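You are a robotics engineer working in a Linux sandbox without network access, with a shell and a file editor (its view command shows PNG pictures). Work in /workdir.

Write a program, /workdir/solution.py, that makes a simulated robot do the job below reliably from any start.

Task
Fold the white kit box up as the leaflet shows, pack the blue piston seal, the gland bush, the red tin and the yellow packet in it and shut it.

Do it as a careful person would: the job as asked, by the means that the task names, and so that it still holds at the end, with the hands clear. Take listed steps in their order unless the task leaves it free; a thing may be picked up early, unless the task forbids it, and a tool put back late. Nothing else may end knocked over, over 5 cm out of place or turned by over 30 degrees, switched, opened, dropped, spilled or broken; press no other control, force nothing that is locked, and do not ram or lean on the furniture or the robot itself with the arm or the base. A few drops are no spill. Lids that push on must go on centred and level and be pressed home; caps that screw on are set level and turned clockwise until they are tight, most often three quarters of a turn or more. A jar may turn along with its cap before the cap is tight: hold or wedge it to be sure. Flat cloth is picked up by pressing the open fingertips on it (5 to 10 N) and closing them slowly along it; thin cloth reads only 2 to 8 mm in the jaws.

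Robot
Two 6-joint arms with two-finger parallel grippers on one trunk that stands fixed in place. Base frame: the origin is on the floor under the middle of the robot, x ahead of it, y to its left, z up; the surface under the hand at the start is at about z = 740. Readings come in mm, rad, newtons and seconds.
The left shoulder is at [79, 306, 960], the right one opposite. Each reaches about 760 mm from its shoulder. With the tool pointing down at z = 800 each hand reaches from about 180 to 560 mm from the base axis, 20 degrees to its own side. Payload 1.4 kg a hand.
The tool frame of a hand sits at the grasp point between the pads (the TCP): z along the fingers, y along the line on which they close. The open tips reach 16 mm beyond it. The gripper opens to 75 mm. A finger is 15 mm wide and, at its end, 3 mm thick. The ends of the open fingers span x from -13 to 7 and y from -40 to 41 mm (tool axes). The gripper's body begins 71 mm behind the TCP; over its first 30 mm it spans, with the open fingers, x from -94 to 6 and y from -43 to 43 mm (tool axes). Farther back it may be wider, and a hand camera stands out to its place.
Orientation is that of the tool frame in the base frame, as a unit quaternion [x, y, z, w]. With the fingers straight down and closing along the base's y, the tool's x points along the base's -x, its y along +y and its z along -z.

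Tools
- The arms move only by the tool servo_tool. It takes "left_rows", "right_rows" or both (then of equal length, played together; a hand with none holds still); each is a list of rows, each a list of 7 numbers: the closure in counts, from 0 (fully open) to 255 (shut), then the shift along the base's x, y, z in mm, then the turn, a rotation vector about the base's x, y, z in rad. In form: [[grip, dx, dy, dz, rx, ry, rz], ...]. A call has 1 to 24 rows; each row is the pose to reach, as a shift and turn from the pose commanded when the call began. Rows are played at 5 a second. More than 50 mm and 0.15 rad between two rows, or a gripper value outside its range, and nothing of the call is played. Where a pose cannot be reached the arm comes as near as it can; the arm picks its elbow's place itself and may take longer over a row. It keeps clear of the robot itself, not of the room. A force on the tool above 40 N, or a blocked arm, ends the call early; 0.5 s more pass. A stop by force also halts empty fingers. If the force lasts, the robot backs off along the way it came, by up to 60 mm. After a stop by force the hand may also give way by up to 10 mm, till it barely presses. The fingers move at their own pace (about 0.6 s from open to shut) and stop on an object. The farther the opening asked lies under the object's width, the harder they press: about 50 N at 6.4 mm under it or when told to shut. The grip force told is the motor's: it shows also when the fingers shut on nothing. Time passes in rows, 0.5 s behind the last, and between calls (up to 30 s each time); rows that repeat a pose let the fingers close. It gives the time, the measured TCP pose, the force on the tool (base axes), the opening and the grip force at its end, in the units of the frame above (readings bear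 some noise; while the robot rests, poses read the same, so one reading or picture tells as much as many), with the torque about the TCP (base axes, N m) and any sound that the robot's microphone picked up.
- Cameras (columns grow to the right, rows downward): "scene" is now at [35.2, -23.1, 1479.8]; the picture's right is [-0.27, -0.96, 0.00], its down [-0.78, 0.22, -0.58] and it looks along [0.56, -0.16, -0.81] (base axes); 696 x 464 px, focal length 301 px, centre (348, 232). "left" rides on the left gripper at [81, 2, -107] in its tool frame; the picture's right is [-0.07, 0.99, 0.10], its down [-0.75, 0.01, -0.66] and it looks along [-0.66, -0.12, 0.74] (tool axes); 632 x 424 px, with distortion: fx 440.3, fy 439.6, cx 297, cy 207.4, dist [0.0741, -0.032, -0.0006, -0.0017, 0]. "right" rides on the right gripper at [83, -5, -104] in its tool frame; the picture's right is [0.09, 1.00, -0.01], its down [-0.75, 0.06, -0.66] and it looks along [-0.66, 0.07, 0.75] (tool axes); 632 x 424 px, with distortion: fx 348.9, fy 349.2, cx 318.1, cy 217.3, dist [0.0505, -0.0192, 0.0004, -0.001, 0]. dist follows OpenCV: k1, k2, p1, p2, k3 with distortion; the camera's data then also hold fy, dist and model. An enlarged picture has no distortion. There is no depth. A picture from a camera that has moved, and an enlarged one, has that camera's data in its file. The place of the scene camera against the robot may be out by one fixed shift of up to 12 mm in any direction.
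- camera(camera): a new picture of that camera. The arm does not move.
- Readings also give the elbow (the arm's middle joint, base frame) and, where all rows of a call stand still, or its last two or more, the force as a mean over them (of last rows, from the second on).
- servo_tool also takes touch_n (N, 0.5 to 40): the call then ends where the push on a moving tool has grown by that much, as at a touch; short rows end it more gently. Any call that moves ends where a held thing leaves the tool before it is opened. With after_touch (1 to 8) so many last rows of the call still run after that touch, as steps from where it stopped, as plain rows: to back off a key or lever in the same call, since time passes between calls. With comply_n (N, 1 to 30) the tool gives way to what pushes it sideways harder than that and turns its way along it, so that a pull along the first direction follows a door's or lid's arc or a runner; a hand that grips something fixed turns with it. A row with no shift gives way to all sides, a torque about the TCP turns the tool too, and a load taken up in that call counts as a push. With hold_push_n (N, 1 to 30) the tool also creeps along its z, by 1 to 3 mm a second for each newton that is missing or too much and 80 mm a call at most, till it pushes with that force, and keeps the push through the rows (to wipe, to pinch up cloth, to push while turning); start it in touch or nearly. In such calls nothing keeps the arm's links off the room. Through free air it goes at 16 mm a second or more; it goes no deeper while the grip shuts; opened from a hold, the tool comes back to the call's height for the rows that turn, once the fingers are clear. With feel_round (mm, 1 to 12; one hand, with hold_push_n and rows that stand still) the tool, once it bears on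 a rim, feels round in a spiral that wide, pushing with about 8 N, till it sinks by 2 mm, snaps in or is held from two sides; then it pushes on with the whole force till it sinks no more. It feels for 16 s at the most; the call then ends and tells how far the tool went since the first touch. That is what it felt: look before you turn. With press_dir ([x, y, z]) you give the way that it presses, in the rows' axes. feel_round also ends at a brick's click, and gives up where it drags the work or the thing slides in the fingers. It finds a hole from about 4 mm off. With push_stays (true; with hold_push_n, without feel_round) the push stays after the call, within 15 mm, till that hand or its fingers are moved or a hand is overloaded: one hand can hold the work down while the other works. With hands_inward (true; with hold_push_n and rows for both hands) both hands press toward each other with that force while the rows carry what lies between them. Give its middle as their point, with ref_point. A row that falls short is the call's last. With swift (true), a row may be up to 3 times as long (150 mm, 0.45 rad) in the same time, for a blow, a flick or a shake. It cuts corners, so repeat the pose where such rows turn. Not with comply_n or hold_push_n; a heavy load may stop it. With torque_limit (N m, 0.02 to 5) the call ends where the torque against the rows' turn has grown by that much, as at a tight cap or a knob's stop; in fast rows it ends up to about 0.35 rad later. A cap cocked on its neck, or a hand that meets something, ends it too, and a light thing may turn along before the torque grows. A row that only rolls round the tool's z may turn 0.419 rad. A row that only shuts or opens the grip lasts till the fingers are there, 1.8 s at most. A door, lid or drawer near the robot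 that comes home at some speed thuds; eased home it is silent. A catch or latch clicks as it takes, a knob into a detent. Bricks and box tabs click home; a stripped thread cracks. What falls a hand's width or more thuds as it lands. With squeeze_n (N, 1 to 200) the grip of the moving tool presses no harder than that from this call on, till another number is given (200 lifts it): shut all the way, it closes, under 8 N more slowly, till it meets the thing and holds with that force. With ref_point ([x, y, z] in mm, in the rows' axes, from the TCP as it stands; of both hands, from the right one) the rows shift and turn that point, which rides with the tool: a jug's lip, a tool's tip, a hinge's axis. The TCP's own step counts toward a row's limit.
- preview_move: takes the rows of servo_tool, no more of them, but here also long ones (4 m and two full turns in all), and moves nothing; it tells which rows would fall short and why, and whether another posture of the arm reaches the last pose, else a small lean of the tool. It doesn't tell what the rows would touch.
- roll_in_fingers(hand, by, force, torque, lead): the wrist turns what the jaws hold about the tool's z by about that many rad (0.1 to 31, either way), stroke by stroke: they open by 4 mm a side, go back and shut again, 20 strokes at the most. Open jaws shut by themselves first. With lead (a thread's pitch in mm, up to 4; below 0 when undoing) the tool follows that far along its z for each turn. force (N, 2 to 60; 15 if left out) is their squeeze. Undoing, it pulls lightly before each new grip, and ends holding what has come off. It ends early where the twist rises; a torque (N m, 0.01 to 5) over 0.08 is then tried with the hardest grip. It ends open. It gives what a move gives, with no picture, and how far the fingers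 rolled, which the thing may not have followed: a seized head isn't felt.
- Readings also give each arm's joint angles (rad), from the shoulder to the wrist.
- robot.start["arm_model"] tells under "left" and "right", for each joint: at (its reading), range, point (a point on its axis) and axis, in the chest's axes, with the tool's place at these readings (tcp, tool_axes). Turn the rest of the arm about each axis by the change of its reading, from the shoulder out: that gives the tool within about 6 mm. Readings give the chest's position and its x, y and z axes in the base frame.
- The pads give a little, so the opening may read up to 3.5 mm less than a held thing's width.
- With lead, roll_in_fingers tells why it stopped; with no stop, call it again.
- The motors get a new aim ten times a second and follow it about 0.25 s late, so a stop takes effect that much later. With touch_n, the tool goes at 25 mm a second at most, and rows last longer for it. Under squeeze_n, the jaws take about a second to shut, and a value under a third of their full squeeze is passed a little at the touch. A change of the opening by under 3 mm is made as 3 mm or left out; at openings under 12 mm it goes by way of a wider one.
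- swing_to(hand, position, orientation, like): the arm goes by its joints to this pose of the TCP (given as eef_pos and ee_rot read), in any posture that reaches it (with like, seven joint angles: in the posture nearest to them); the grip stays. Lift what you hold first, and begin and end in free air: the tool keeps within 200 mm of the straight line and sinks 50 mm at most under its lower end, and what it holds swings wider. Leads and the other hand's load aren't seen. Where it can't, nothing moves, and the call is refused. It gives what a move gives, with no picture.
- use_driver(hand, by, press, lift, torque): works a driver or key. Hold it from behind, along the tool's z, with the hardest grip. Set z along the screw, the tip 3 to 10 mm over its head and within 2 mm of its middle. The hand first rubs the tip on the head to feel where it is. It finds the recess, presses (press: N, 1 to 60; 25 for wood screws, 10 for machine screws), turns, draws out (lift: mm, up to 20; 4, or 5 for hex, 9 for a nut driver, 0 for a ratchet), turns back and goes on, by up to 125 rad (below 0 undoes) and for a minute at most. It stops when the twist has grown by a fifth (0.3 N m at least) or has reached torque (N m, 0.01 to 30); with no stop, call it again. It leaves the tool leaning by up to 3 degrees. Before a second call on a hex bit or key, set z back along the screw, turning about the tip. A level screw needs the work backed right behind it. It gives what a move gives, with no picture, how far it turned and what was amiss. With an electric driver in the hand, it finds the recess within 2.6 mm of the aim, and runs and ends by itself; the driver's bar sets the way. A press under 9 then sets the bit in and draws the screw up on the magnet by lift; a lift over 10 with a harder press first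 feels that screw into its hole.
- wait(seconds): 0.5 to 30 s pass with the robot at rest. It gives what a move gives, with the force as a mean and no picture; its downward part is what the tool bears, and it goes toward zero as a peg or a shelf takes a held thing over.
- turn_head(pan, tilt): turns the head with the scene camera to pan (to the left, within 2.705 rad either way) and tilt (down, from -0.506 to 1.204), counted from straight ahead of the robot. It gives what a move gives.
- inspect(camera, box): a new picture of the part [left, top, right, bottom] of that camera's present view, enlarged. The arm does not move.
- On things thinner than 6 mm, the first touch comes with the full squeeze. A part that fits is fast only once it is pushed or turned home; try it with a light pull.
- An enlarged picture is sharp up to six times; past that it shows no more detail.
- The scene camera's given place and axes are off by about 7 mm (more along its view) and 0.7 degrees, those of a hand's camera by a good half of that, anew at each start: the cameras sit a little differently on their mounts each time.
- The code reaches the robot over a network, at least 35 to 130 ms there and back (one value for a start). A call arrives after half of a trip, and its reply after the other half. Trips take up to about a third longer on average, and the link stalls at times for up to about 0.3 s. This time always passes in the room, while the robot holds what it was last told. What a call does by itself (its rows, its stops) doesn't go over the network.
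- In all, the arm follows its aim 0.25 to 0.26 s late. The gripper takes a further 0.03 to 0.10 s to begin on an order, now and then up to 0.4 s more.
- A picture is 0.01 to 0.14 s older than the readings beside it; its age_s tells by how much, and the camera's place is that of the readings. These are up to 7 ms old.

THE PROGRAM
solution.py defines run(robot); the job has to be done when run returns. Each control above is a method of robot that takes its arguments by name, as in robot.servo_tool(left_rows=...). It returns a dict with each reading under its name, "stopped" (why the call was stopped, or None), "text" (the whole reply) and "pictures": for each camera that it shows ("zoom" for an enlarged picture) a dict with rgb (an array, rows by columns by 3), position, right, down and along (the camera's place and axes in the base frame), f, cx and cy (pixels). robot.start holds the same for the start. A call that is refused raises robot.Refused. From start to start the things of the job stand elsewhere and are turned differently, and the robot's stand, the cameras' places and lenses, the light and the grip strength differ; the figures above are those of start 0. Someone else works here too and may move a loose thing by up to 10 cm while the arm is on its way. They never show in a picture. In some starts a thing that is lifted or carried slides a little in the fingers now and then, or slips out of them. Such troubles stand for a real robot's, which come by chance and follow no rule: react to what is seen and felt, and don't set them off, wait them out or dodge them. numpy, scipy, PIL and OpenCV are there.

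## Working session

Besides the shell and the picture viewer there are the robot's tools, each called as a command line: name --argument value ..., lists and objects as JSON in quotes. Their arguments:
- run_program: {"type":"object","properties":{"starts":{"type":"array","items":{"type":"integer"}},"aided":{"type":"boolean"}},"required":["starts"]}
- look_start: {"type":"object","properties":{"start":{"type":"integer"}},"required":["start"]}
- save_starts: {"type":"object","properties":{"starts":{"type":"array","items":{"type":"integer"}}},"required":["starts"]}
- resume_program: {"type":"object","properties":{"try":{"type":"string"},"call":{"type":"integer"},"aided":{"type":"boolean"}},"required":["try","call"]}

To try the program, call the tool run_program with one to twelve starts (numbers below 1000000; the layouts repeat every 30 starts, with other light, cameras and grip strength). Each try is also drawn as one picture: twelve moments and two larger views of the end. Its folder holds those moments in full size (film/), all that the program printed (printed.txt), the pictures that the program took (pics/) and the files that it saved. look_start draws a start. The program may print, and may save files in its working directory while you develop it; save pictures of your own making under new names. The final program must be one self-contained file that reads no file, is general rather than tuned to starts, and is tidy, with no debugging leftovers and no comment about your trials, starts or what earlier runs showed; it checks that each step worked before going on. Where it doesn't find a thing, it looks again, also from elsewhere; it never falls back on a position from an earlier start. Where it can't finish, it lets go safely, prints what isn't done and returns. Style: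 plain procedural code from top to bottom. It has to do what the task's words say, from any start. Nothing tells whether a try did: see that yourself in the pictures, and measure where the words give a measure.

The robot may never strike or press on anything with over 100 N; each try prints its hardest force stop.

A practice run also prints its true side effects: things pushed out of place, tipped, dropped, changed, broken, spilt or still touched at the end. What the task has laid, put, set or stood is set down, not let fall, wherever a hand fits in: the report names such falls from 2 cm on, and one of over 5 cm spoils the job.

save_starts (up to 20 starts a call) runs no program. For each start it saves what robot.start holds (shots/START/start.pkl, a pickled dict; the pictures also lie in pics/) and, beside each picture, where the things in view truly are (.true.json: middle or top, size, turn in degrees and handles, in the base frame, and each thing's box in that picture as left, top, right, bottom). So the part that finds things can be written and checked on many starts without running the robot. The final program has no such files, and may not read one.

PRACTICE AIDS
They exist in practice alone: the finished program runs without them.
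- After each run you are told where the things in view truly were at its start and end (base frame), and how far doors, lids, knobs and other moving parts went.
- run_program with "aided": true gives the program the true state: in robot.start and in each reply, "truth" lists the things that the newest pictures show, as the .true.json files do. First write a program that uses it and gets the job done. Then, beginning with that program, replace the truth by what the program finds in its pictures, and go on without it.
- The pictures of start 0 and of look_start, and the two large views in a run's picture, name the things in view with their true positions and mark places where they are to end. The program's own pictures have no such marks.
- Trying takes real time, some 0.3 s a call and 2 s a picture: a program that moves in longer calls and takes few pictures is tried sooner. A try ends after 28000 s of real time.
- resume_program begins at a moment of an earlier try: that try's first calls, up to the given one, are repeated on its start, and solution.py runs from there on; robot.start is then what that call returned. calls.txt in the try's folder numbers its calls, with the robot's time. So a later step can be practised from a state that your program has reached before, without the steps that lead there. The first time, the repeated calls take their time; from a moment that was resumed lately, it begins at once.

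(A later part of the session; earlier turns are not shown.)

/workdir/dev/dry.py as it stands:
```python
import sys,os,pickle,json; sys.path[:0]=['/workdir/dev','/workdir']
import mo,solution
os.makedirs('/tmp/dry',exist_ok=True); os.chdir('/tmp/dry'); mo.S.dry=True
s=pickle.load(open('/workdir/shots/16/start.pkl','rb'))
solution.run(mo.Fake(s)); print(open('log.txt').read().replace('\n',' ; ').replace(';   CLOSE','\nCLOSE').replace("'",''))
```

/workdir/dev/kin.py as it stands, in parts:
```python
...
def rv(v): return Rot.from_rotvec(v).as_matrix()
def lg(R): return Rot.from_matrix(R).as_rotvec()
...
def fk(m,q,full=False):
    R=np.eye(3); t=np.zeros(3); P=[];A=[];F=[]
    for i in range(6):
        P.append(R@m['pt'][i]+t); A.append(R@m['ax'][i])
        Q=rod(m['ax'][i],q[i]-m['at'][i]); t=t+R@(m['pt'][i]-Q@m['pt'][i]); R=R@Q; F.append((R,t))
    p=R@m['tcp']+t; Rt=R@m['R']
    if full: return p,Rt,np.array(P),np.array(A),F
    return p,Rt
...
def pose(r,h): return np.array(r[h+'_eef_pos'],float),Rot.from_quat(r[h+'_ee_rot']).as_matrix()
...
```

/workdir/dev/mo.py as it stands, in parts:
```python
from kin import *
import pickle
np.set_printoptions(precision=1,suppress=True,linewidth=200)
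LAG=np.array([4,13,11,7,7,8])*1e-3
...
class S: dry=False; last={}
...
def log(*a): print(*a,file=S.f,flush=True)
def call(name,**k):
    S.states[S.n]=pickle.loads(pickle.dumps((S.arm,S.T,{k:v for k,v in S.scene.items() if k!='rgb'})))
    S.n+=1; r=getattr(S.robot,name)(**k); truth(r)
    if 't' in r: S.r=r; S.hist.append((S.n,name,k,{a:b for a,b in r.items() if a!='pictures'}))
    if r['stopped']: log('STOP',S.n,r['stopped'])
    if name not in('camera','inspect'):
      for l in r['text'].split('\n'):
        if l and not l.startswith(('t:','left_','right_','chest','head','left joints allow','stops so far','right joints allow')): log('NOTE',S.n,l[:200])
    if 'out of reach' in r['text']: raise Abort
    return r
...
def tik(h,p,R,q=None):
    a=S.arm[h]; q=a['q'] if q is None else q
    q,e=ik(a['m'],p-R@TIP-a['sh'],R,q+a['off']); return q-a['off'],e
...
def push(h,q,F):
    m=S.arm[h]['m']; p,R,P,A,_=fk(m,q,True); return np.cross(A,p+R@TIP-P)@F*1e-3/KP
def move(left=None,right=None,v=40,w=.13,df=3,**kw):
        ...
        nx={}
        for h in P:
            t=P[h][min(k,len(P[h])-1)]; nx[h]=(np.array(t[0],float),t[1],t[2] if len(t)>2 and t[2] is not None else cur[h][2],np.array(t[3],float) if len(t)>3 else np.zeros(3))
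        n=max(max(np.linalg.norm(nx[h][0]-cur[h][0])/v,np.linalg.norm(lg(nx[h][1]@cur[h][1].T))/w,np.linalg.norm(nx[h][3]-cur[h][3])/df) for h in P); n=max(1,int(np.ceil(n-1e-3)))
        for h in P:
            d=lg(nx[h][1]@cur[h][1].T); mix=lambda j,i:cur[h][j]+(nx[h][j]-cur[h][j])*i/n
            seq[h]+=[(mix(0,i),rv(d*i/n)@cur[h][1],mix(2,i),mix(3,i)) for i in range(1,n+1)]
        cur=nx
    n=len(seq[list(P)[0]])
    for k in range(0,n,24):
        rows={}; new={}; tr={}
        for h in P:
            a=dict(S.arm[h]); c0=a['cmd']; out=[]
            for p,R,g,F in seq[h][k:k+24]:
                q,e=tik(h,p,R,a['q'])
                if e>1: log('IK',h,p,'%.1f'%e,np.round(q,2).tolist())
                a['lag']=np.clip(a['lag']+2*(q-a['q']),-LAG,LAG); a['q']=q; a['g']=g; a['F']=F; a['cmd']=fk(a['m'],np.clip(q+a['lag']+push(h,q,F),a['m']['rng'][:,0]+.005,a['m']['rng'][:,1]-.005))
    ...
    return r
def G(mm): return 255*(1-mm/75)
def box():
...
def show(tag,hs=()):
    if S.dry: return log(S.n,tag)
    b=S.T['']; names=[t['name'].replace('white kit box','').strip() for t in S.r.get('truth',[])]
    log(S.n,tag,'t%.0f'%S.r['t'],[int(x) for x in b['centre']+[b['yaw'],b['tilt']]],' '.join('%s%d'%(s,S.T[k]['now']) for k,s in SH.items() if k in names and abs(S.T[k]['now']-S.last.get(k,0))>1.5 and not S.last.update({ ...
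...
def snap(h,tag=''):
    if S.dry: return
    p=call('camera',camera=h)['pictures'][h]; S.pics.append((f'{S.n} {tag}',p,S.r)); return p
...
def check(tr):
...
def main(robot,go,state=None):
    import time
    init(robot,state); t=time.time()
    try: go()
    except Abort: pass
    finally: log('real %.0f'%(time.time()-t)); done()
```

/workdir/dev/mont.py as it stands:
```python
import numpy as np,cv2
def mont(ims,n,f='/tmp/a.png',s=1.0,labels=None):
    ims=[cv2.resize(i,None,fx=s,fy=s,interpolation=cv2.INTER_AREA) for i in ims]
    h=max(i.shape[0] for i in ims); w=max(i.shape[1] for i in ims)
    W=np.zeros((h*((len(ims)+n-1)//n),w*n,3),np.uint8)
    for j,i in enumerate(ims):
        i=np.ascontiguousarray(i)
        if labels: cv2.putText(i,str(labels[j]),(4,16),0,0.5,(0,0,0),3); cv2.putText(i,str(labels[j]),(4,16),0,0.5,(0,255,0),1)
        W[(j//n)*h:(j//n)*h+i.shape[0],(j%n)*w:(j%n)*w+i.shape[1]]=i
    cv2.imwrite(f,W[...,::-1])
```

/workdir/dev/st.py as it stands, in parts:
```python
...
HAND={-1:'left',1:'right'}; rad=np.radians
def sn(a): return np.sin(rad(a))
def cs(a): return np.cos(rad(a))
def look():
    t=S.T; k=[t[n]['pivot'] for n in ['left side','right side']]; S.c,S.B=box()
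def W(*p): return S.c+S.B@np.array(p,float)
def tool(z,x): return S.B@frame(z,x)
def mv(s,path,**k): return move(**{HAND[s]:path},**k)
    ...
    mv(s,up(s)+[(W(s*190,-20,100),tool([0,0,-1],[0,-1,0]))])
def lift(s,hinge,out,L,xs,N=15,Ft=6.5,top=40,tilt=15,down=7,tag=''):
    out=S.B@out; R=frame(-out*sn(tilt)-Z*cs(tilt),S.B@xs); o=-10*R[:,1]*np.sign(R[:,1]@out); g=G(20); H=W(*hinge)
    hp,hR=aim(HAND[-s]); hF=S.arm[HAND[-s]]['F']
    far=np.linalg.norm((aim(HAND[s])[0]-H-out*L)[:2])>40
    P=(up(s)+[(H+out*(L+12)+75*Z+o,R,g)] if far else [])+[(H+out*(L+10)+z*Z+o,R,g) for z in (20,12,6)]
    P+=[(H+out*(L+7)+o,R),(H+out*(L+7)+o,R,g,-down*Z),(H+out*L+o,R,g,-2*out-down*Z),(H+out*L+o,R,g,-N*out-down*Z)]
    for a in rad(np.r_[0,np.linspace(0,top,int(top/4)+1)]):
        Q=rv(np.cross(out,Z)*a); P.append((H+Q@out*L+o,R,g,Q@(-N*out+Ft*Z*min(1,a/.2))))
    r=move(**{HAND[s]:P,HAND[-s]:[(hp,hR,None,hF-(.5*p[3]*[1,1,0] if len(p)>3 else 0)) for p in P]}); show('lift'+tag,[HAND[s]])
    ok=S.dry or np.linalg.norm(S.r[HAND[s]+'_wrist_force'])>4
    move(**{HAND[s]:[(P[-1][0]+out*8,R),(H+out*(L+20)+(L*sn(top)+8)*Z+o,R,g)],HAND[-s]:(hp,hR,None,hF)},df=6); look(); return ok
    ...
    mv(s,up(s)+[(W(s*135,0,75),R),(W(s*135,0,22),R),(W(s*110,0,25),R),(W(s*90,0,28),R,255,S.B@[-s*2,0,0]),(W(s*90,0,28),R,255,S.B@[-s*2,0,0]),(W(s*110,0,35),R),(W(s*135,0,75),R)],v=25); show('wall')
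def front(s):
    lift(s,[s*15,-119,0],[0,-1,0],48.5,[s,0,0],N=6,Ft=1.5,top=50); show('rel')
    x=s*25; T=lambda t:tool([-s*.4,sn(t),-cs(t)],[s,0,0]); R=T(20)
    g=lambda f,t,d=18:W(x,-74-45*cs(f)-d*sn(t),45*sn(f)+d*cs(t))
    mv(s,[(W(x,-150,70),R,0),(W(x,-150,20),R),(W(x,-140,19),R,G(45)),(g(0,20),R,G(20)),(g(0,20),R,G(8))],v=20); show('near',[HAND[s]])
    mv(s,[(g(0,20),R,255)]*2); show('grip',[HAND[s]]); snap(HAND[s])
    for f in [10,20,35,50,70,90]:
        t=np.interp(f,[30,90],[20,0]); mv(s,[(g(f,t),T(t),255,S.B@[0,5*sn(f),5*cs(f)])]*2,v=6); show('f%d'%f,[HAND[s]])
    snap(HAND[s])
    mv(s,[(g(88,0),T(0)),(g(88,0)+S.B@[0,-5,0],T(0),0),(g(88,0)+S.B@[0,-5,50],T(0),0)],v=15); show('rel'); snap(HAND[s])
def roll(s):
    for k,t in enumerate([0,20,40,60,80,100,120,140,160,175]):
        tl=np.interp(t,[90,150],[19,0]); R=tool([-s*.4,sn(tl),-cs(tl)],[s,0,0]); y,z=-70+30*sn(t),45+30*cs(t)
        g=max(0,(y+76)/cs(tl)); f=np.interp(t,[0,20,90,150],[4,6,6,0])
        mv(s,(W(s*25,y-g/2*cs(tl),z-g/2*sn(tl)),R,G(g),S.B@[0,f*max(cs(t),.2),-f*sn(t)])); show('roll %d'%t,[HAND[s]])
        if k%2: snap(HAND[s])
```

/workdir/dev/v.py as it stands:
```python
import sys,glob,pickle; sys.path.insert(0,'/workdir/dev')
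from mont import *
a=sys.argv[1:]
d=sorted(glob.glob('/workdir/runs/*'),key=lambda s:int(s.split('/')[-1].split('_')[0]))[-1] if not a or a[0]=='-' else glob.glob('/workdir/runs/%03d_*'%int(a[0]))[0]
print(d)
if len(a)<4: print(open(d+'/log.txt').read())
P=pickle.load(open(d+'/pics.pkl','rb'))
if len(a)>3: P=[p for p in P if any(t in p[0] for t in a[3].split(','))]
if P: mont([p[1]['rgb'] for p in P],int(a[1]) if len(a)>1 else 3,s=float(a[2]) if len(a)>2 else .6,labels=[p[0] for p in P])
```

View /tmp/a.png

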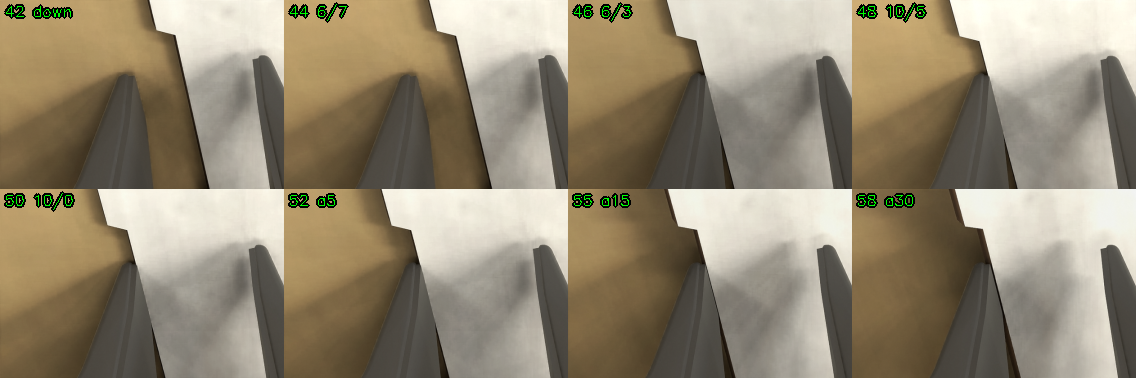

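```bash
cd /workdir; python3 - <<'E'
s=open('/workdir/dev/st.py').read()
s=s.replace("P+=[(H+out*(L+7)+o,R),(H+out*(L+7)+o,R,g,-down*Z),(H+out*L+o,R,g,-2*out-down*Z),(H+out*L+o,R,g,-N*out-down*Z)]",
 "P+=[(H+out*(L+7)+o,R),(H+out*(L+7)+o,R,g,-3*Z),(H+out*(L+5)+o,R,g,-3*Z)]+[(H+out*L+o,R,g,-k*out-3*Z) for k in (2,4,6,8,8)]+[(H+out*L+o,R,g,-N*out-down*Z)]")
s=s.replace("tilt=15,down=7","tilt=15,down=5").replace("hF-(.5*p[3]","hF-(.4*p[3]")
a=s.index('def front'); b=s.index('def roll')
s=s[:a]+'''def front(s):
    lift(s,[s*19,-74,0],[0,-1,0],93.5,[s,0,0],N=9.5,Ft=4.5,top=48); show('rel')
    if not S.dry and S.T['front wall']['now']<8: raise Abort
    R=tool([-s*.4,sn(19),-cs(19)],[s,0,0])
    mv(s,[(W(s*25,-175,50),R,255),(W(s*25,-170,12),R)]+[(W(s*25,-74-76*cs(t)-3*sn(t),76*sn(t)-3*cs(t)),R,255,2*S.B@[0,sn(t),cs(t)]) for t in np.linspace(10,85,8)]); show('up',[HAND[s]]); snap(HAND[s])
'''+s[b:]
open('/workdir/dev/st.py','w').write(s)
E
cat > solution.py <<'E'
import sys; sys.path.insert(0,'/workdir/dev')
from st import *
def run(robot): main(robot,go,('021_start16',38))
def go():
    look(); front(-1); roll(-1)
E
python3 dev/dry.py | grep -o 'CLOSE[^;]*'
```

```text
CLOSE 40 (cmd, (11, w5, fore, 18)) 
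CLOSE 51 (real, (19, body, body, 0)) 
```

resume_program --try "021_start16" --call 38 --aided true

```text
start 16: the program ran to its end; ended at 135 s after 2 calls; force stops 0; side effects: sk box is still touched; picture: runs/024_start16/film.png
truly, at the start (base frame, mm): white kit box middle [361.0, 7.0, 735.0], turned -92.0 degrees; blue piston seal middle [283.0, 229.0, 742.0], turned 62.0 degrees; white kit box inside top [363.0, 7.0, 737.0], turned -92.0 degrees; gland bush middle [517.0, 226.0, 742.0], turned -103.0 degrees; red tin middle [344.0, -291.0, 743.0], turned -123.0 degrees; yellow packet middle [295.0, -184.0, 743.0], turned -99.0 degrees; white kit box left front ear middle [266.0, 120.0, 735.0], turned to -0.0 degrees (shut 90.0, open 0.0); white kit box right side middle [357.0, -102.0, 735.0], turned to 0.0 degrees (shut 90.0, open 0.0); white kit box left side middle [365.0, 116.0, 735.0], turned to 0.0 degrees (shut 90.0, open 0.0); white kit box right front ear middle [257.0, -98.0, 735.0], turned to -0.0 degrees (shut 90.0, open 0.0); white kit box front wall middle [264.0, 11.0, 735.0], turned to -0.0 degrees (shut 90.0, open 0.0); white kit box wall top middle [238.0, 12.0, 735.0], turned to -0.0 degrees (shut 90.0, open 0.0); white kit box right back ear middle [453.0, -106.0, 735.0], turned to 0.0 degrees (shut 90.0, open 0.0); white kit box inner wall middle [213.0, 13.0, 735.0], turned to 0.0 degrees (shut 90.0, open 0.0); white kit box left back ear middle [461.0, 112.0, 735.0], turned to 0.0 degrees (shut 90.0, open 0.0); white kit box back wall middle [458.0, 3.0, 735.0], turned to -0.0 degrees (shut 90.0, open 0.0)
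truly, at the end (base frame, mm): white kit box middle [416.0, 5.0, 735.0], turned -92.0 degrees; blue piston seal middle [283.0, 229.0, 742.0], turned 62.0 degrees; white kit box inside top [418.0, 5.0, 737.0], turned -92.0 degrees; gland bush middle [517.0, 226.0, 742.0], turned -103.0 degrees; red tin middle [344.0, -291.0, 743.0], turned -123.0 degrees; yellow packet middle [295.0, -184.0, 743.0], turned -99.0 degrees; white kit box right back ear middle [485.0, -66.0, 764.0], turned to 89.4 degrees (shut 90.0, open 0.0); white kit box back wall middle [513.0, 2.0, 735.0], turned to 0.0 degrees (shut 90.0, open 0.0); white kit box right side middle [413.0, -88.0, 757.0], turned to 73.7 degrees (shut 90.0, open 0.0); white kit box left front ear middle [348.0, 73.0, 765.0], turned to 89.0 degrees (shut 90.0, open 0.0); white kit box front wall middle [320.0, 8.0, 735.0], turned to -0.0 degrees (shut 90.0, open 0.0); white kit box wall top middle [294.0, 9.0, 736.0], turned to 10.1 degrees (shut 90.0, open 0.0); white kit box left back ear middle [489.0, 71.0, 764.0], turned to 90.1 degrees (shut 90.0, open 0.0); white kit box inner wall middle [269.0, 10.0, 740.0], turned to -1.4 degrees (shut 90.0, open 0.0); white kit box left side middle [420.0, 98.0, 757.0], turned to 74.0 degrees (shut 90.0, open 0.0); white kit box lid middle [605.0, -2.0, 735.0], turned to -0.0 degrees (shut 90.0, open 0.0)
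truly, parts that move: white kit box left front ear turns from 90 (shut) to 0 (open) degrees: -0 at the start, -0 to 89 on the way, 89 at the end; white kit box right side turns from 90 (shut) to 0 (open) degrees: 0 at the start, 0 to 73.7 on the way, 73.7 at the end; white kit box left side turns from 90 (shut) to 0 (open) degrees: 0 at the start, 0 to 74 on the way, 74 at the end; white kit box right front ear turns from 90 (shut) to 0 (open) degrees: -0 at the start, -0 to 89.6 on the way, 89.5 at the end; white kit box front wall turns from 90 (shut) to 0 (open) degrees: -0 at the start, -0 to -0 on the way, -0 at the end; white kit box wall top turns from 90 (shut) to 0 (open) degrees: -0 at the start, -0 to 10.1 on the way, 10.1 at the end; white kit box right back ear turns from 90 (shut) to 0 (open) degrees: 0 at the start, 0 to 89.4 on the way, 89.4 at the end; white kit box inner wall turns from 90 (shut) to 0 (open) degrees: 0 at the start, -1.4 to 0 on the way, -1.4 at the end
```

```bash
cd /workdir; python3 dev/v.py - 3 .6
```

```text
/workdir/runs/024_start16
NOTE 40 left hand out of reach, approached as far as the arm can: row 18 (row 18: the arm would meet the other arm; short by 6.0 mm and 0.017 rad)
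real 15
calls 40
```

View /tmp/a.png

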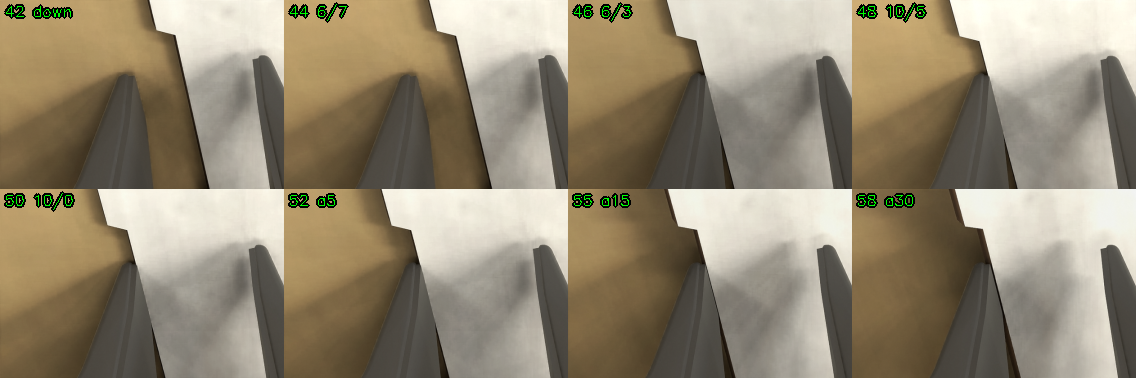

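```bash
cd /workdir; python3 - <<'E'
s=open('/workdir/dev/st.py').read()
a=s.index('def front'); b=s.index('def roll')
s=s[:a]+'''def front(s):
    lift(s,[s*48,-74,0],[0,-1,0],96,[s,0,0],N=13,Ft=3.5,top=28); show('rel')
    if not S.dry and sum(S.T[k]['now'] for k in ['front wall','wall top','inner wall'])<12: raise Abort
    x=s*25; T=lambda t:tool([-s*.4,sn(t),-cs(t)],[s,0,0]); R=T(20)
    g=lambda f,t,d=18:W(x,-74-45*cs(f)-d*sn(t),45*sn(f)+d*cs(t))
    mv(s,[(W(x,-152,70),R,G(60)),(W(x,-152,17),R),(W(x,-140,17),R,G(45)),(g(0,20),R,G(20)),(g(0,20),R,G(8))],v=20); show('near',[HAND[s]])
    mv(s,[(g(0,20),R,255)]*2); show('grip',[HAND[s]]); snap(HAND[s])
    for f in [10,20,35,60,90]:
        t=np.interp(f,[30,90],[20,0]); mv(s,[(g(f,t),T(t),255,S.B@[0,5*sn(f),5*cs(f)])]*2,v=6); show('f%d'%f,[HAND[s]])
    snap(HAND[s])
    mv(s,[(g(88,0),T(0)),(g(60,0),T(10),G(30)),(g(60,0)+50*Z,T(19),G(30))],v=15); show('rel'); snap(HAND[s])
def raise_(s):
    R=tool([-s*.4,sn(19),-cs(19)],[s,0,0])
    mv(s,[(W(s*25,-155,100),R,255)]+[(W(s*25,-74-76*cs(t)-3*sn(t),76*sn(t)-3*cs(t)),R,255,2*S.B@[0,sn(t),cs(t)]*(t>50)) for t in np.linspace(30,85,6)]); show('up',[HAND[s]]); snap(HAND[s])
'''+s[b:]
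open('/workdir/dev/st.py','w').write(s)
E
sed -i "s#^if P: mont#import os; os.system('rm -f /tmp/a.png')\nif P: mont#" dev/v.py
cat > solution.py <<'E'
import sys; sys.path.insert(0,'/workdir/dev')
from st import *
def run(robot): main(robot,go,('021_start16',38))
def go():
    look(); front(-1); raise_(-1); roll(-1)
E
python3 dev/dry.py | grep -o 'CLOSE[^;]*'
```

```text
CLOSE 59 (real, (19, body, body, 0)) 
```

resume_program --try "021_start16" --call 38 --aided true

```text
start 16: the program ran to its end; ended at 168 s after 33 calls; force stops 0; side effects: sk box front is still touched; picture: runs/025_start16/film.png
truly, at the start (base frame, mm): white kit box middle [361.0, 7.0, 735.0], turned -92.0 degrees; blue piston seal middle [283.0, 229.0, 742.0], turned 62.0 degrees; white kit box inside top [363.0, 7.0, 737.0], turned -92.0 degrees; gland bush middle [517.0, 226.0, 742.0], turned -103.0 degrees; red tin middle [344.0, -291.0, 743.0], turned -123.0 degrees; yellow packet middle [295.0, -184.0, 743.0], turned -99.0 degrees; white kit box left front ear middle [266.0, 120.0, 735.0], turned to -0.0 degrees (shut 90.0, open 0.0); white kit box right side middle [357.0, -102.0, 735.0], turned to 0.0 degrees (shut 90.0, open 0.0); white kit box left side middle [365.0, 116.0, 735.0], turned to 0.0 degrees (shut 90.0, open 0.0); white kit box right front ear middle [257.0, -98.0, 735.0], turned to -0.0 degrees (shut 90.0, open 0.0); white kit box front wall middle [264.0, 11.0, 735.0], turned to -0.0 degrees (shut 90.0, open 0.0); white kit box wall top middle [238.0, 12.0, 735.0], turned to -0.0 degrees (shut 90.0, open 0.0); white kit box right back ear middle [453.0, -106.0, 735.0], turned to 0.0 degrees (shut 90.0, open 0.0); white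 kit box inner wall middle [213.0, 13.0, 735.0], turned to 0.0 degrees (shut 90.0, open 0.0); white kit box left back ear middle [461.0, 112.0, 735.0], turned to 0.0 degrees (shut 90.0, open 0.0); white kit box back wall middle [458.0, 3.0, 735.0], turned to -0.0 degrees (shut 90.0, open 0.0)
truly, at the end (base frame, mm): white kit box middle [450.0, 7.0, 735.0], turned -93.0 degrees; blue piston seal middle [283.0, 229.0, 742.0], turned 62.0 degrees; white kit box inside top [451.0, 7.0, 737.0], turned -93.0 degrees; gland bush middle [517.0, 226.0, 742.0], turned -103.0 degrees; red tin middle [344.0, -291.0, 743.0], turned -123.0 degrees; yellow packet middle [295.0, -184.0, 743.0], turned -99.0 degrees; white kit box wall top middle [330.0, 14.0, 751.0], turned to 25.2 degrees (shut 90.0, open 0.0); white kit box front wall middle [354.0, 12.0, 742.0], turned to 17.6 degrees (shut 90.0, open 0.0); white kit box inner wall middle [313.0, 15.0, 770.0], turned to 5.1 degrees (shut 90.0, open 0.0); white kit box left front ear middle [382.0, 76.0, 765.0], turned to 88.0 degrees (shut 90.0, open 0.0); white kit box right side middle [444.0, -86.0, 757.0], turned to 73.6 degrees (shut 90.0, open 0.0); white kit box right front ear middle [375.0, -55.0, 765.0], turned to 89.2 degrees (shut 90.0, open 0.0); white kit box right back ear middle [517.0, -66.0, 764.0], turned to 89.0 degrees (shut 90.0, open 0.0); white kit box back wall middle [546.0, 1.0, 735.0], turned to -0.0 degrees (shut 90.0, open 0.0); white kit box left side middle [455.0, 99.0, 757.0], turned to 73.9 degrees (shut 90.0, open 0.0); white kit box left back ear middle [524.0, 71.0, 764.0], turned to 89.7 degrees (shut 90.0, open 0.0)
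truly, parts that move: white kit box left front ear turns from 90 (shut) to 0 (open) degrees: -0 at the start, -0 to 89 on the way, 88 at the end; white kit box right side turns from 90 (shut) to 0 (open) degrees: 0 at the start, 0 to 73.7 on the way, 73.6 at the end; white kit box left side turns from 90 (shut) to 0 (open) degrees: 0 at the start, 0 to 74 on the way, 73.9 at the end; white kit box right front ear turns from 90 (shut) to 0 (open) degrees: -0 at the start, -0 to 89.6 on the way, 89.2 at the end; white kit box front wall turns from 90 (shut) to 0 (open) degrees: -0 at the start, -0 to 58.7 on the way, 17.6 at the end; white kit box wall top turns from 90 (shut) to 0 (open) degrees: -0 at the start, -0 to 55.8 on the way, 25.2 at the end; white kit box right back ear turns from 90 (shut) to 0 (open) degrees: 0 at the start, 0 to 89.4 on the way, 89 at the end; white kit box inner wall turns from 90 (shut) to 0 (open) degrees: 0 at the start, 0 to 16.5 on the way, 5.1 at the end
```

```bash
cd /workdir; python3 dev/v.py - 3 .6
```

```text
/workdir/runs/025_start16
40 lift t135 [417, 5, 735, -92, 0] L74 R73 LF89 RF89 LB90 RB89 T55 I16 | l err [25.3 -0.3  8.3] F [-5.6  1.8  0.9] g19.1
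41 rel t136 [417, 5, 735, -92, 0] T24 I0
STOP 42 stopped in row 10 (left hand): the held thing left the tool; the commanded pose is now the measured one
NOTE 42 stopped in row 10 (left hand): the held thing left the tool; the commanded pose is now the measured one
44 near t143 [417, 5, 735, -92, 0] T49 I14 | l err [ 2.6 -3.   2.9] F [-1.  -0.4  0.6] g6.7
45 grip t144 [417, 5, 735, -93, 0] T52 I16 | l err [-0.8  1.9  0.5] F [ 0.2 -0.7  1.3] g2.0
47 f10 t145 [420, 5, 735, -92, 0] F11 T46 I10 | l err [3.6 1.3 3. ] F [-2.8  1.1 -2.2] g2.0
48 f20 t146 [421, 4, 738, -92, 2] F14 T43 I9 B2 | l err [4.1 0.5 4.3] F [-3.4  1.4 -2.9] g2.0
49 f35 t148 [424, 5, 739, -92, 3] F20 T39 I7 | l err [4.5 1.4 2.7] F [-4.   1.8 -2.7] g2.0
50 f60 t149 [430, 6, 740, -92, 4] F43 T28 I3 | l err [7.2 2.2 3.7] F [-5.5  1.8 -0.3] g2.0
51 f90 t151 [448, 4, 739, -92, 3] F58 T24 | l err [11.4  1.1  1.7] F [-5.3  0.6 -0.8] g2.0
53 rel t154 [447, 4, 735, -93, 0] F26 T26 I5 B0
55 up t156 [450, 4, 735, -93, 0]  | l err [16.9 -8.   9.8] F [-2.2  2.1  0.5] g0.0
57 roll 0 t157 [450, 4, 735, -93, 0]  | l err [27.4 -9.4 16. ] F [-1.7  1.2  0.8] g6.1
58 roll 20 t159 [450, 4, 735, -93, 0]  | l err [30.5 -6.2 15. ] F [-1.7  0.9  0.7] g17.1
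60 roll 40 t160 [450, 4, 735, -93, 0]  | l err [22.5 -3.   6.6] F [-1.8 -0.5  0.6] g27.0
61 roll 60 t161 [450, 4, 735, -93, 0]  | l err [12.   1.  -1.2] F [ 0.5 -0.7  0.2] g33.9
63 roll 80 t162 [450, 7, 735, -93, 0] LF86 F23 | l err [ -5.   11.5 -11.7] F [-0.7 -0.1  1.2] g38.0
64 roll 100 t163 [450, 7, 735, -93, 0] F17 | l err [-4.9 11.2 -9.8] F [-1.3  0.5  0.6] g38.0
66 roll 120 t164 [450, 6, 735, -93, 0] F19 | l err [ 0.2  3.8 -5.2] F [-2.8  0.3  0.5] g31.9
67 roll 140 t165 [450, 6, 735, -93, 0]  | l err [ 4.3 -1.6  0.3] F [-2.1  1.1  0.1] g24.9
69 roll 160 t167 [450, 6, 735, -93, 0]  | l err [ 4.1 -2.5  1.9] F [-2.1  1.4  0.2] g15.9
70 roll 175 t168 [450, 7, 735, -93, 0] F17 | l err [ 2.7 -2.3  0.4] F [ 0.9  0.  -0.2] g7.8
real 72
calls 71
```

View /tmp/a.png

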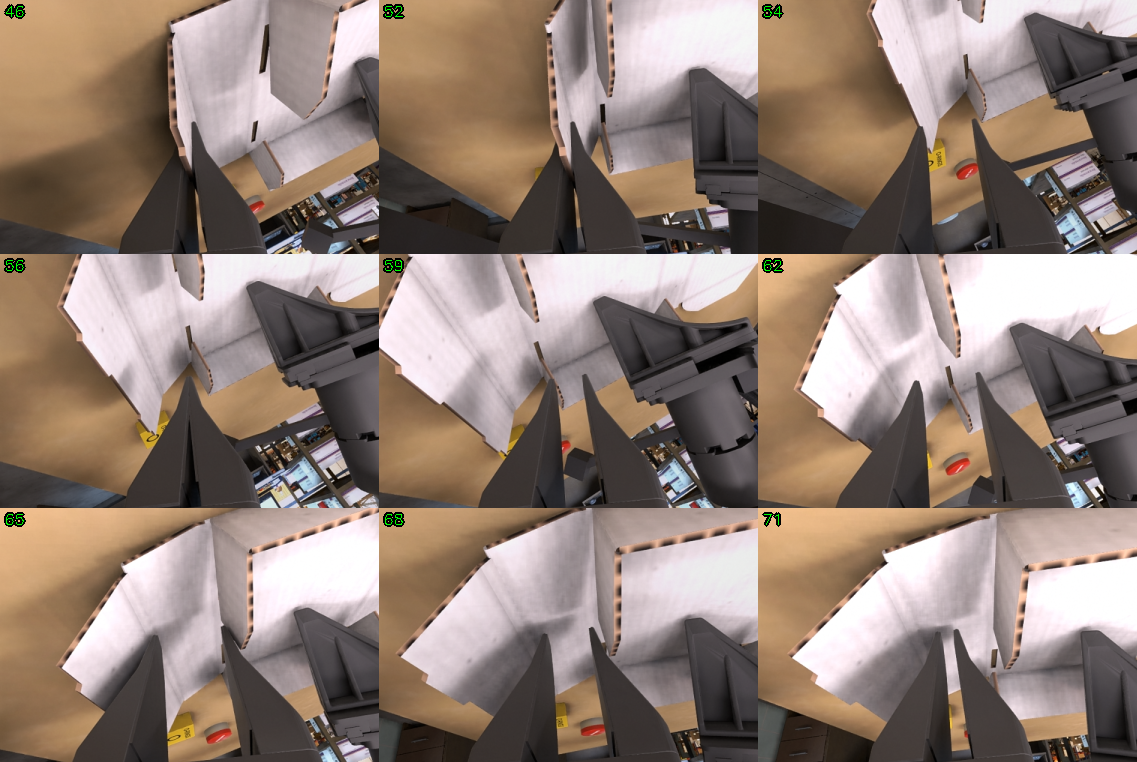

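```bash
cd /workdir; python3 - <<'E'
s=open('/workdir/dev/mo.py').read()
a=s.index('    n=len(seq[list(P)[0]])'); b=s.index('def G(mm)')
s=s[:a]+'''    n=len(seq[list(P)[0]]); plan=[]; A={h:dict(a) for h,a in S.arm.items()}; tr={}
    for i in range(n):
        for h in A:
            a=A[h]=dict(A[h])
            if h in P:
                p,R,a['g'],a['F']=seq[h][i]; q,e=tik(h,p,R,a['q'])
                if e>1: log('IK',h,p,'%.1f'%e,np.round(q,2).tolist())
                a['lag']=np.clip(a['lag']+2*(q-a['q']),-LAG,LAG); a['q']=q
            d=push(h,a['q'],a.get('F',np.zeros(3))); tr.setdefault(h,[]).append((a['q'],a['q']+d,a['g']))
            a['cmd']=fk(a['m'],np.clip(a['q']+a['lag']+d,a['m']['rng'][:,0]+.005,a['m']['rng'][:,1]-.005))
        plan.append(dict(A))
    if S.dry: check(tr)
    i=0; hs=list(P); stops=0
    while i<n:
        rows={h:[] for h in hs}; idx=[]; last={h:S.arm[h]['cmd'] for h in hs}
        for j in range(i,n):
            d={h:(plan[j][h]['cmd'][0]-last[h][0],lg(plan[j][h]['cmd'][1]@last[h][1].T)) for h in hs}
            m=int(max(max(np.linalg.norm(a)/48,np.linalg.norm(b)/.135) for a,b in d.values()))+1
            if len(idx)+m>24 or (idx and max(np.linalg.norm(r[-1][4:]) for r in rows.values())>1.4): break
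            for h in hs:
                c0=S.arm[h]['cmd']
                rows[h]+=[[float(x) for x in [round(plan[j][h]['g']),*(last[h][0]+d[h][0]*k/m-c0[0]),*lg(rv(d[h][1]*k/m)@last[h][1]@c0[1].T)]] for k in range(1,m+1)]; last[h]=plan[j][h]['cmd']
            idx+=[j]*m
        r=call('servo_tool',**{h+'_rows':v for h,v in rows.items()},**kw)
        j=idx[min(len(idx),int(re.search(r'row (\\d+)',r['stopped']).group(1)))-1] if r['stopped'] and 'row' in r['stopped'] else idx[-1]
        for h in hs: S.arm[h]=dict(plan[j][h])
        i=j+1
        if r['stopped']:
            for h in S.arm: S.arm[h]['cmd']=pose(r,h)
            stops+=1
            if 'left the tool' not in r['stopped'] or stops>3: break
            hs=list(S.arm); i=j
    return r
'''+s[b:]
s=s.replace("import pickle\n","import pickle,re\n").replace("if l and not l.startswith(('t:'","if l and not l.startswith(('stopped','t:'")
open('/workdir/dev/mo.py','w').write(s)
s=open('/workdir/dev/st.py').read()
s=s.replace("raise Abort\n    x=s*25;","raise Abort\ndef carry(s):\n    x=s*25;")
s=s.replace("show('grip',[HAND[s]]); snap(HAND[s])","show('grip',list(S.arm))").replace("for f in [10,20,35,60,90]","for f in [20,60,90]")
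open('/workdir/dev/st.py','w').write(s)
E
cat > solution.py <<'E'
import sys; sys.path.insert(0,'/workdir/dev')
from st import *
def run(robot): main(robot,go,('025_start16',41))
def go():
    look(); carry(-1); look(); raise_(-1); roll(-1)
E
python3 dev/dry.py | grep -o 'CLOSE[^;]*'
```

```text
CLOSE 57 (real, (18, body, body, 0)) 
CLOSE 58 (real, (21, body, body, 0)) 
```

resume_program --try "025_start16" --call 41 --aided true

```text
start 16: the program ran to its end; ended at 165 s after 26 calls; force stops 0; side effects: sk box is still touched; sk box inner is still touched; picture: runs/026_start16/film.png
truly, at the start (base frame, mm): white kit box middle [361.0, 7.0, 735.0], turned -92.0 degrees; blue piston seal middle [283.0, 229.0, 742.0], turned 62.0 degrees; white kit box inside top [363.0, 7.0, 737.0], turned -92.0 degrees; gland bush middle [517.0, 226.0, 742.0], turned -103.0 degrees; red tin middle [344.0, -291.0, 743.0], turned -123.0 degrees; yellow packet middle [295.0, -184.0, 743.0], turned -99.0 degrees; white kit box left front ear middle [266.0, 120.0, 735.0], turned to -0.0 degrees (shut 90.0, open 0.0); white kit box right side middle [357.0, -102.0, 735.0], turned to 0.0 degrees (shut 90.0, open 0.0); white kit box left side middle [365.0, 116.0, 735.0], turned to 0.0 degrees (shut 90.0, open 0.0); white kit box right front ear middle [257.0, -98.0, 735.0], turned to -0.0 degrees (shut 90.0, open 0.0); white kit box front wall middle [264.0, 11.0, 735.0], turned to -0.0 degrees (shut 90.0, open 0.0); white kit box wall top middle [238.0, 12.0, 735.0], turned to -0.0 degrees (shut 90.0, open 0.0); white kit box right back ear middle [453.0, -106.0, 735.0], turned to 0.0 degrees (shut 90.0, open 0.0); white kit box inner wall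 middle [213.0, 13.0, 735.0], turned to 0.0 degrees (shut 90.0, open 0.0); white kit box left back ear middle [461.0, 112.0, 735.0], turned to 0.0 degrees (shut 90.0, open 0.0); white kit box back wall middle [458.0, 3.0, 735.0], turned to -0.0 degrees (shut 90.0, open 0.0)
truly, at the end (base frame, mm): white kit box middle [417.0, 5.0, 735.0], turned -92.0 degrees; blue piston seal middle [283.0, 229.0, 742.0], turned 62.0 degrees; white kit box inside top [419.0, 5.0, 737.0], turned -92.0 degrees; gland bush middle [517.0, 226.0, 742.0], turned -103.0 degrees; red tin middle [344.0, -291.0, 743.0], turned -123.0 degrees; yellow packet middle [295.0, -184.0, 743.0], turned -99.0 degrees; white kit box inner wall middle [375.0, 7.0, 787.0], turned to 2.3 degrees (shut 90.0, open 0.0); white kit box wall top middle [351.0, 8.0, 781.0], turned to 67.2 degrees (shut 90.0, open 0.0); white kit box left front ear middle [366.0, 76.0, 762.0], turned to 126.4 degrees (shut 90.0, open 0.0); white kit box right back ear middle [485.0, -64.0, 763.0], turned to 89.4 degrees (shut 90.0, open 0.0); white kit box front wall middle [345.0, 8.0, 758.0], turned to 95.9 degrees (shut 90.0, open 0.0); white kit box back wall middle [514.0, 2.0, 735.0], turned to 0.0 degrees (shut 90.0, open 0.0); white kit box right side middle [414.0, -86.0, 757.0], turned to 77.3 degrees (shut 90.0, open 0.0); white kit box left side middle [420.0, 96.0, 757.0], turned to 77.5 degrees (shut 90.0, open 0.0); white kit box left back ear middle [490.0, 69.0, 762.0], turned to 90.1 degrees (shut 90.0, open 0.0); white kit box lid middle [605.0, -2.0, 735.0], turned to -0.0 degrees (shut 90.0, open 0.0)
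truly, parts that move: white kit box left front ear turns from 90 (shut) to 0 (open) degrees: -0 at the start, -0 to 126.4 on the way, 126.4 at the end; white kit box right side turns from 90 (shut) to 0 (open) degrees: 0 at the start, 0 to 77.7 on the way, 77.3 at the end; white kit box left side turns from 90 (shut) to 0 (open) degrees: 0 at the start, 0 to 78 on the way, 77.5 at the end; white kit box right front ear turns from 90 (shut) to 0 (open) degrees: -0 at the start, -0 to 127.4 on the way, 126.7 at the end; white kit box front wall turns from 90 (shut) to 0 (open) degrees: -0 at the start, -0 to 96 on the way, 95.9 at the end; white kit box wall top turns from 90 (shut) to 0 (open) degrees: -0 at the start, -0 to 67.2 on the way, 67.2 at the end; white kit box right back ear turns from 90 (shut) to 0 (open) degrees: 0 at the start, 0 to 89.4 on the way, 89.4 at the end; white kit box inner wall turns from 90 (shut) to 0 (open) degrees: 0 at the start, -7.6 to 16.6 on the way, 2.3 at the end
```

```bash
cd /workdir; python3 dev/v.py - 3 .6
```

```text
/workdir/runs/026_start16
STOP 42 stopped in row 10 (left hand): the held thing left the tool; the commanded pose is now the measured one
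43 near t141 [417, 5, 735, -92, 0] L74 R73 LF89 RF89 LB90 RB89 T49 I14 | l err [-4.1  1.3 -1.2] F [-2.5  0.9  1.7] g6.4
44 grip t142 [417, 5, 735, -92, 0] T53 I16 | l err [-1.4  0.8  0. ] F [-1.6  1.6  3.8] g2.3 | r err [ -8.4  -3.6 -13.5] F [ 1.7 -1.  26.9] g0.0
45 f20 t144 [417, 5, 735, -92, 0] F21 T40 I8 | l err [2.  0.7 2.3] F [-4.1  1.7 -1.6] g2.0
46 f60 t146 [417, 5, 735, -92, 0] F62 T16 I0 | l err [4.5 1.1 1.7] F [-4.7  0.6 -1.2] g2.0
47 f90 t148 [417, 5, 735, -92, 0] F89 T8 I-7 | l err [2.9 1.9 0.1] F [-5.5  0.1 -0.4] g2.0
49 rel t150 [417, 5, 735, -92, 0] F43 T25 I0
51 up t152 [417, 5, 735, -92, 0] F76 T30 | l err [ 7.1 -4.2  2.8] F [-2.9  1.5  0.3] g0.0
53 roll 0 t154 [417, 5, 735, -92, 0] LF94 RF94 F87 T33 I3 | l err [14.7 -4.5  7.1] F [-3.3  0.9  0.3] g5.8
54 roll 20 t155 [417, 5, 735, -92, 0] LF104 RF104 F94 T36 | l err [19.3 -3.5  7.8] F [-2.4  0.8  0.2] g16.8
56 roll 40 t156 [417, 5, 735, -92, 0] LF108 RF109 T44 I7 | l err [19.3 -3.6  7.5] F [-2.5  1.1  2. ] g26.7
57 roll 60 t158 [417, 5, 735, -92, 0] I4 | l err [18.1 -3.8 10.9] F [-2.9  0.5  6.8] g33.6
59 roll 80 t159 [417, 5, 735, -92, 0] L76 R75 LF115 RF116 T55 | l err [18.7 -4.3 18. ] F [-1.5  1.5 11.8] g37.4
60 roll 100 t160 [417, 5, 735, -92, 0] LF117 RF118 F95 T57 | l err [19.8 -4.4 25.7] F [-5.6  4.3 18.3] g37.4
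62 roll 120 t161 [417, 5, 735, -92, 0] LF119 RF120 T59 I6 | l err [20.4 -5.2 29.6] F [-6.6  5.2 19. ] g32.5
63 roll 140 t162 [417, 5, 735, -92, 0] R77 LF125 RF123 T60 I9 | l err [25.9 -7.1 33.7] F [-2.9  5.4 16.3] g27.3
65 roll 160 t163 [417, 5, 735, -92, 0] L78 RF127 T64 I6 | l err [33.7 -7.8 38.2] F [-1.8  6.6 17.8] g20.3
66 roll 175 t165 [417, 5, 735, -92, 0] T67 I2 | l err [38.7 -8.5 41.2] F [ 1.7  5.4 18.9] g15.7
real 58
calls 67
```

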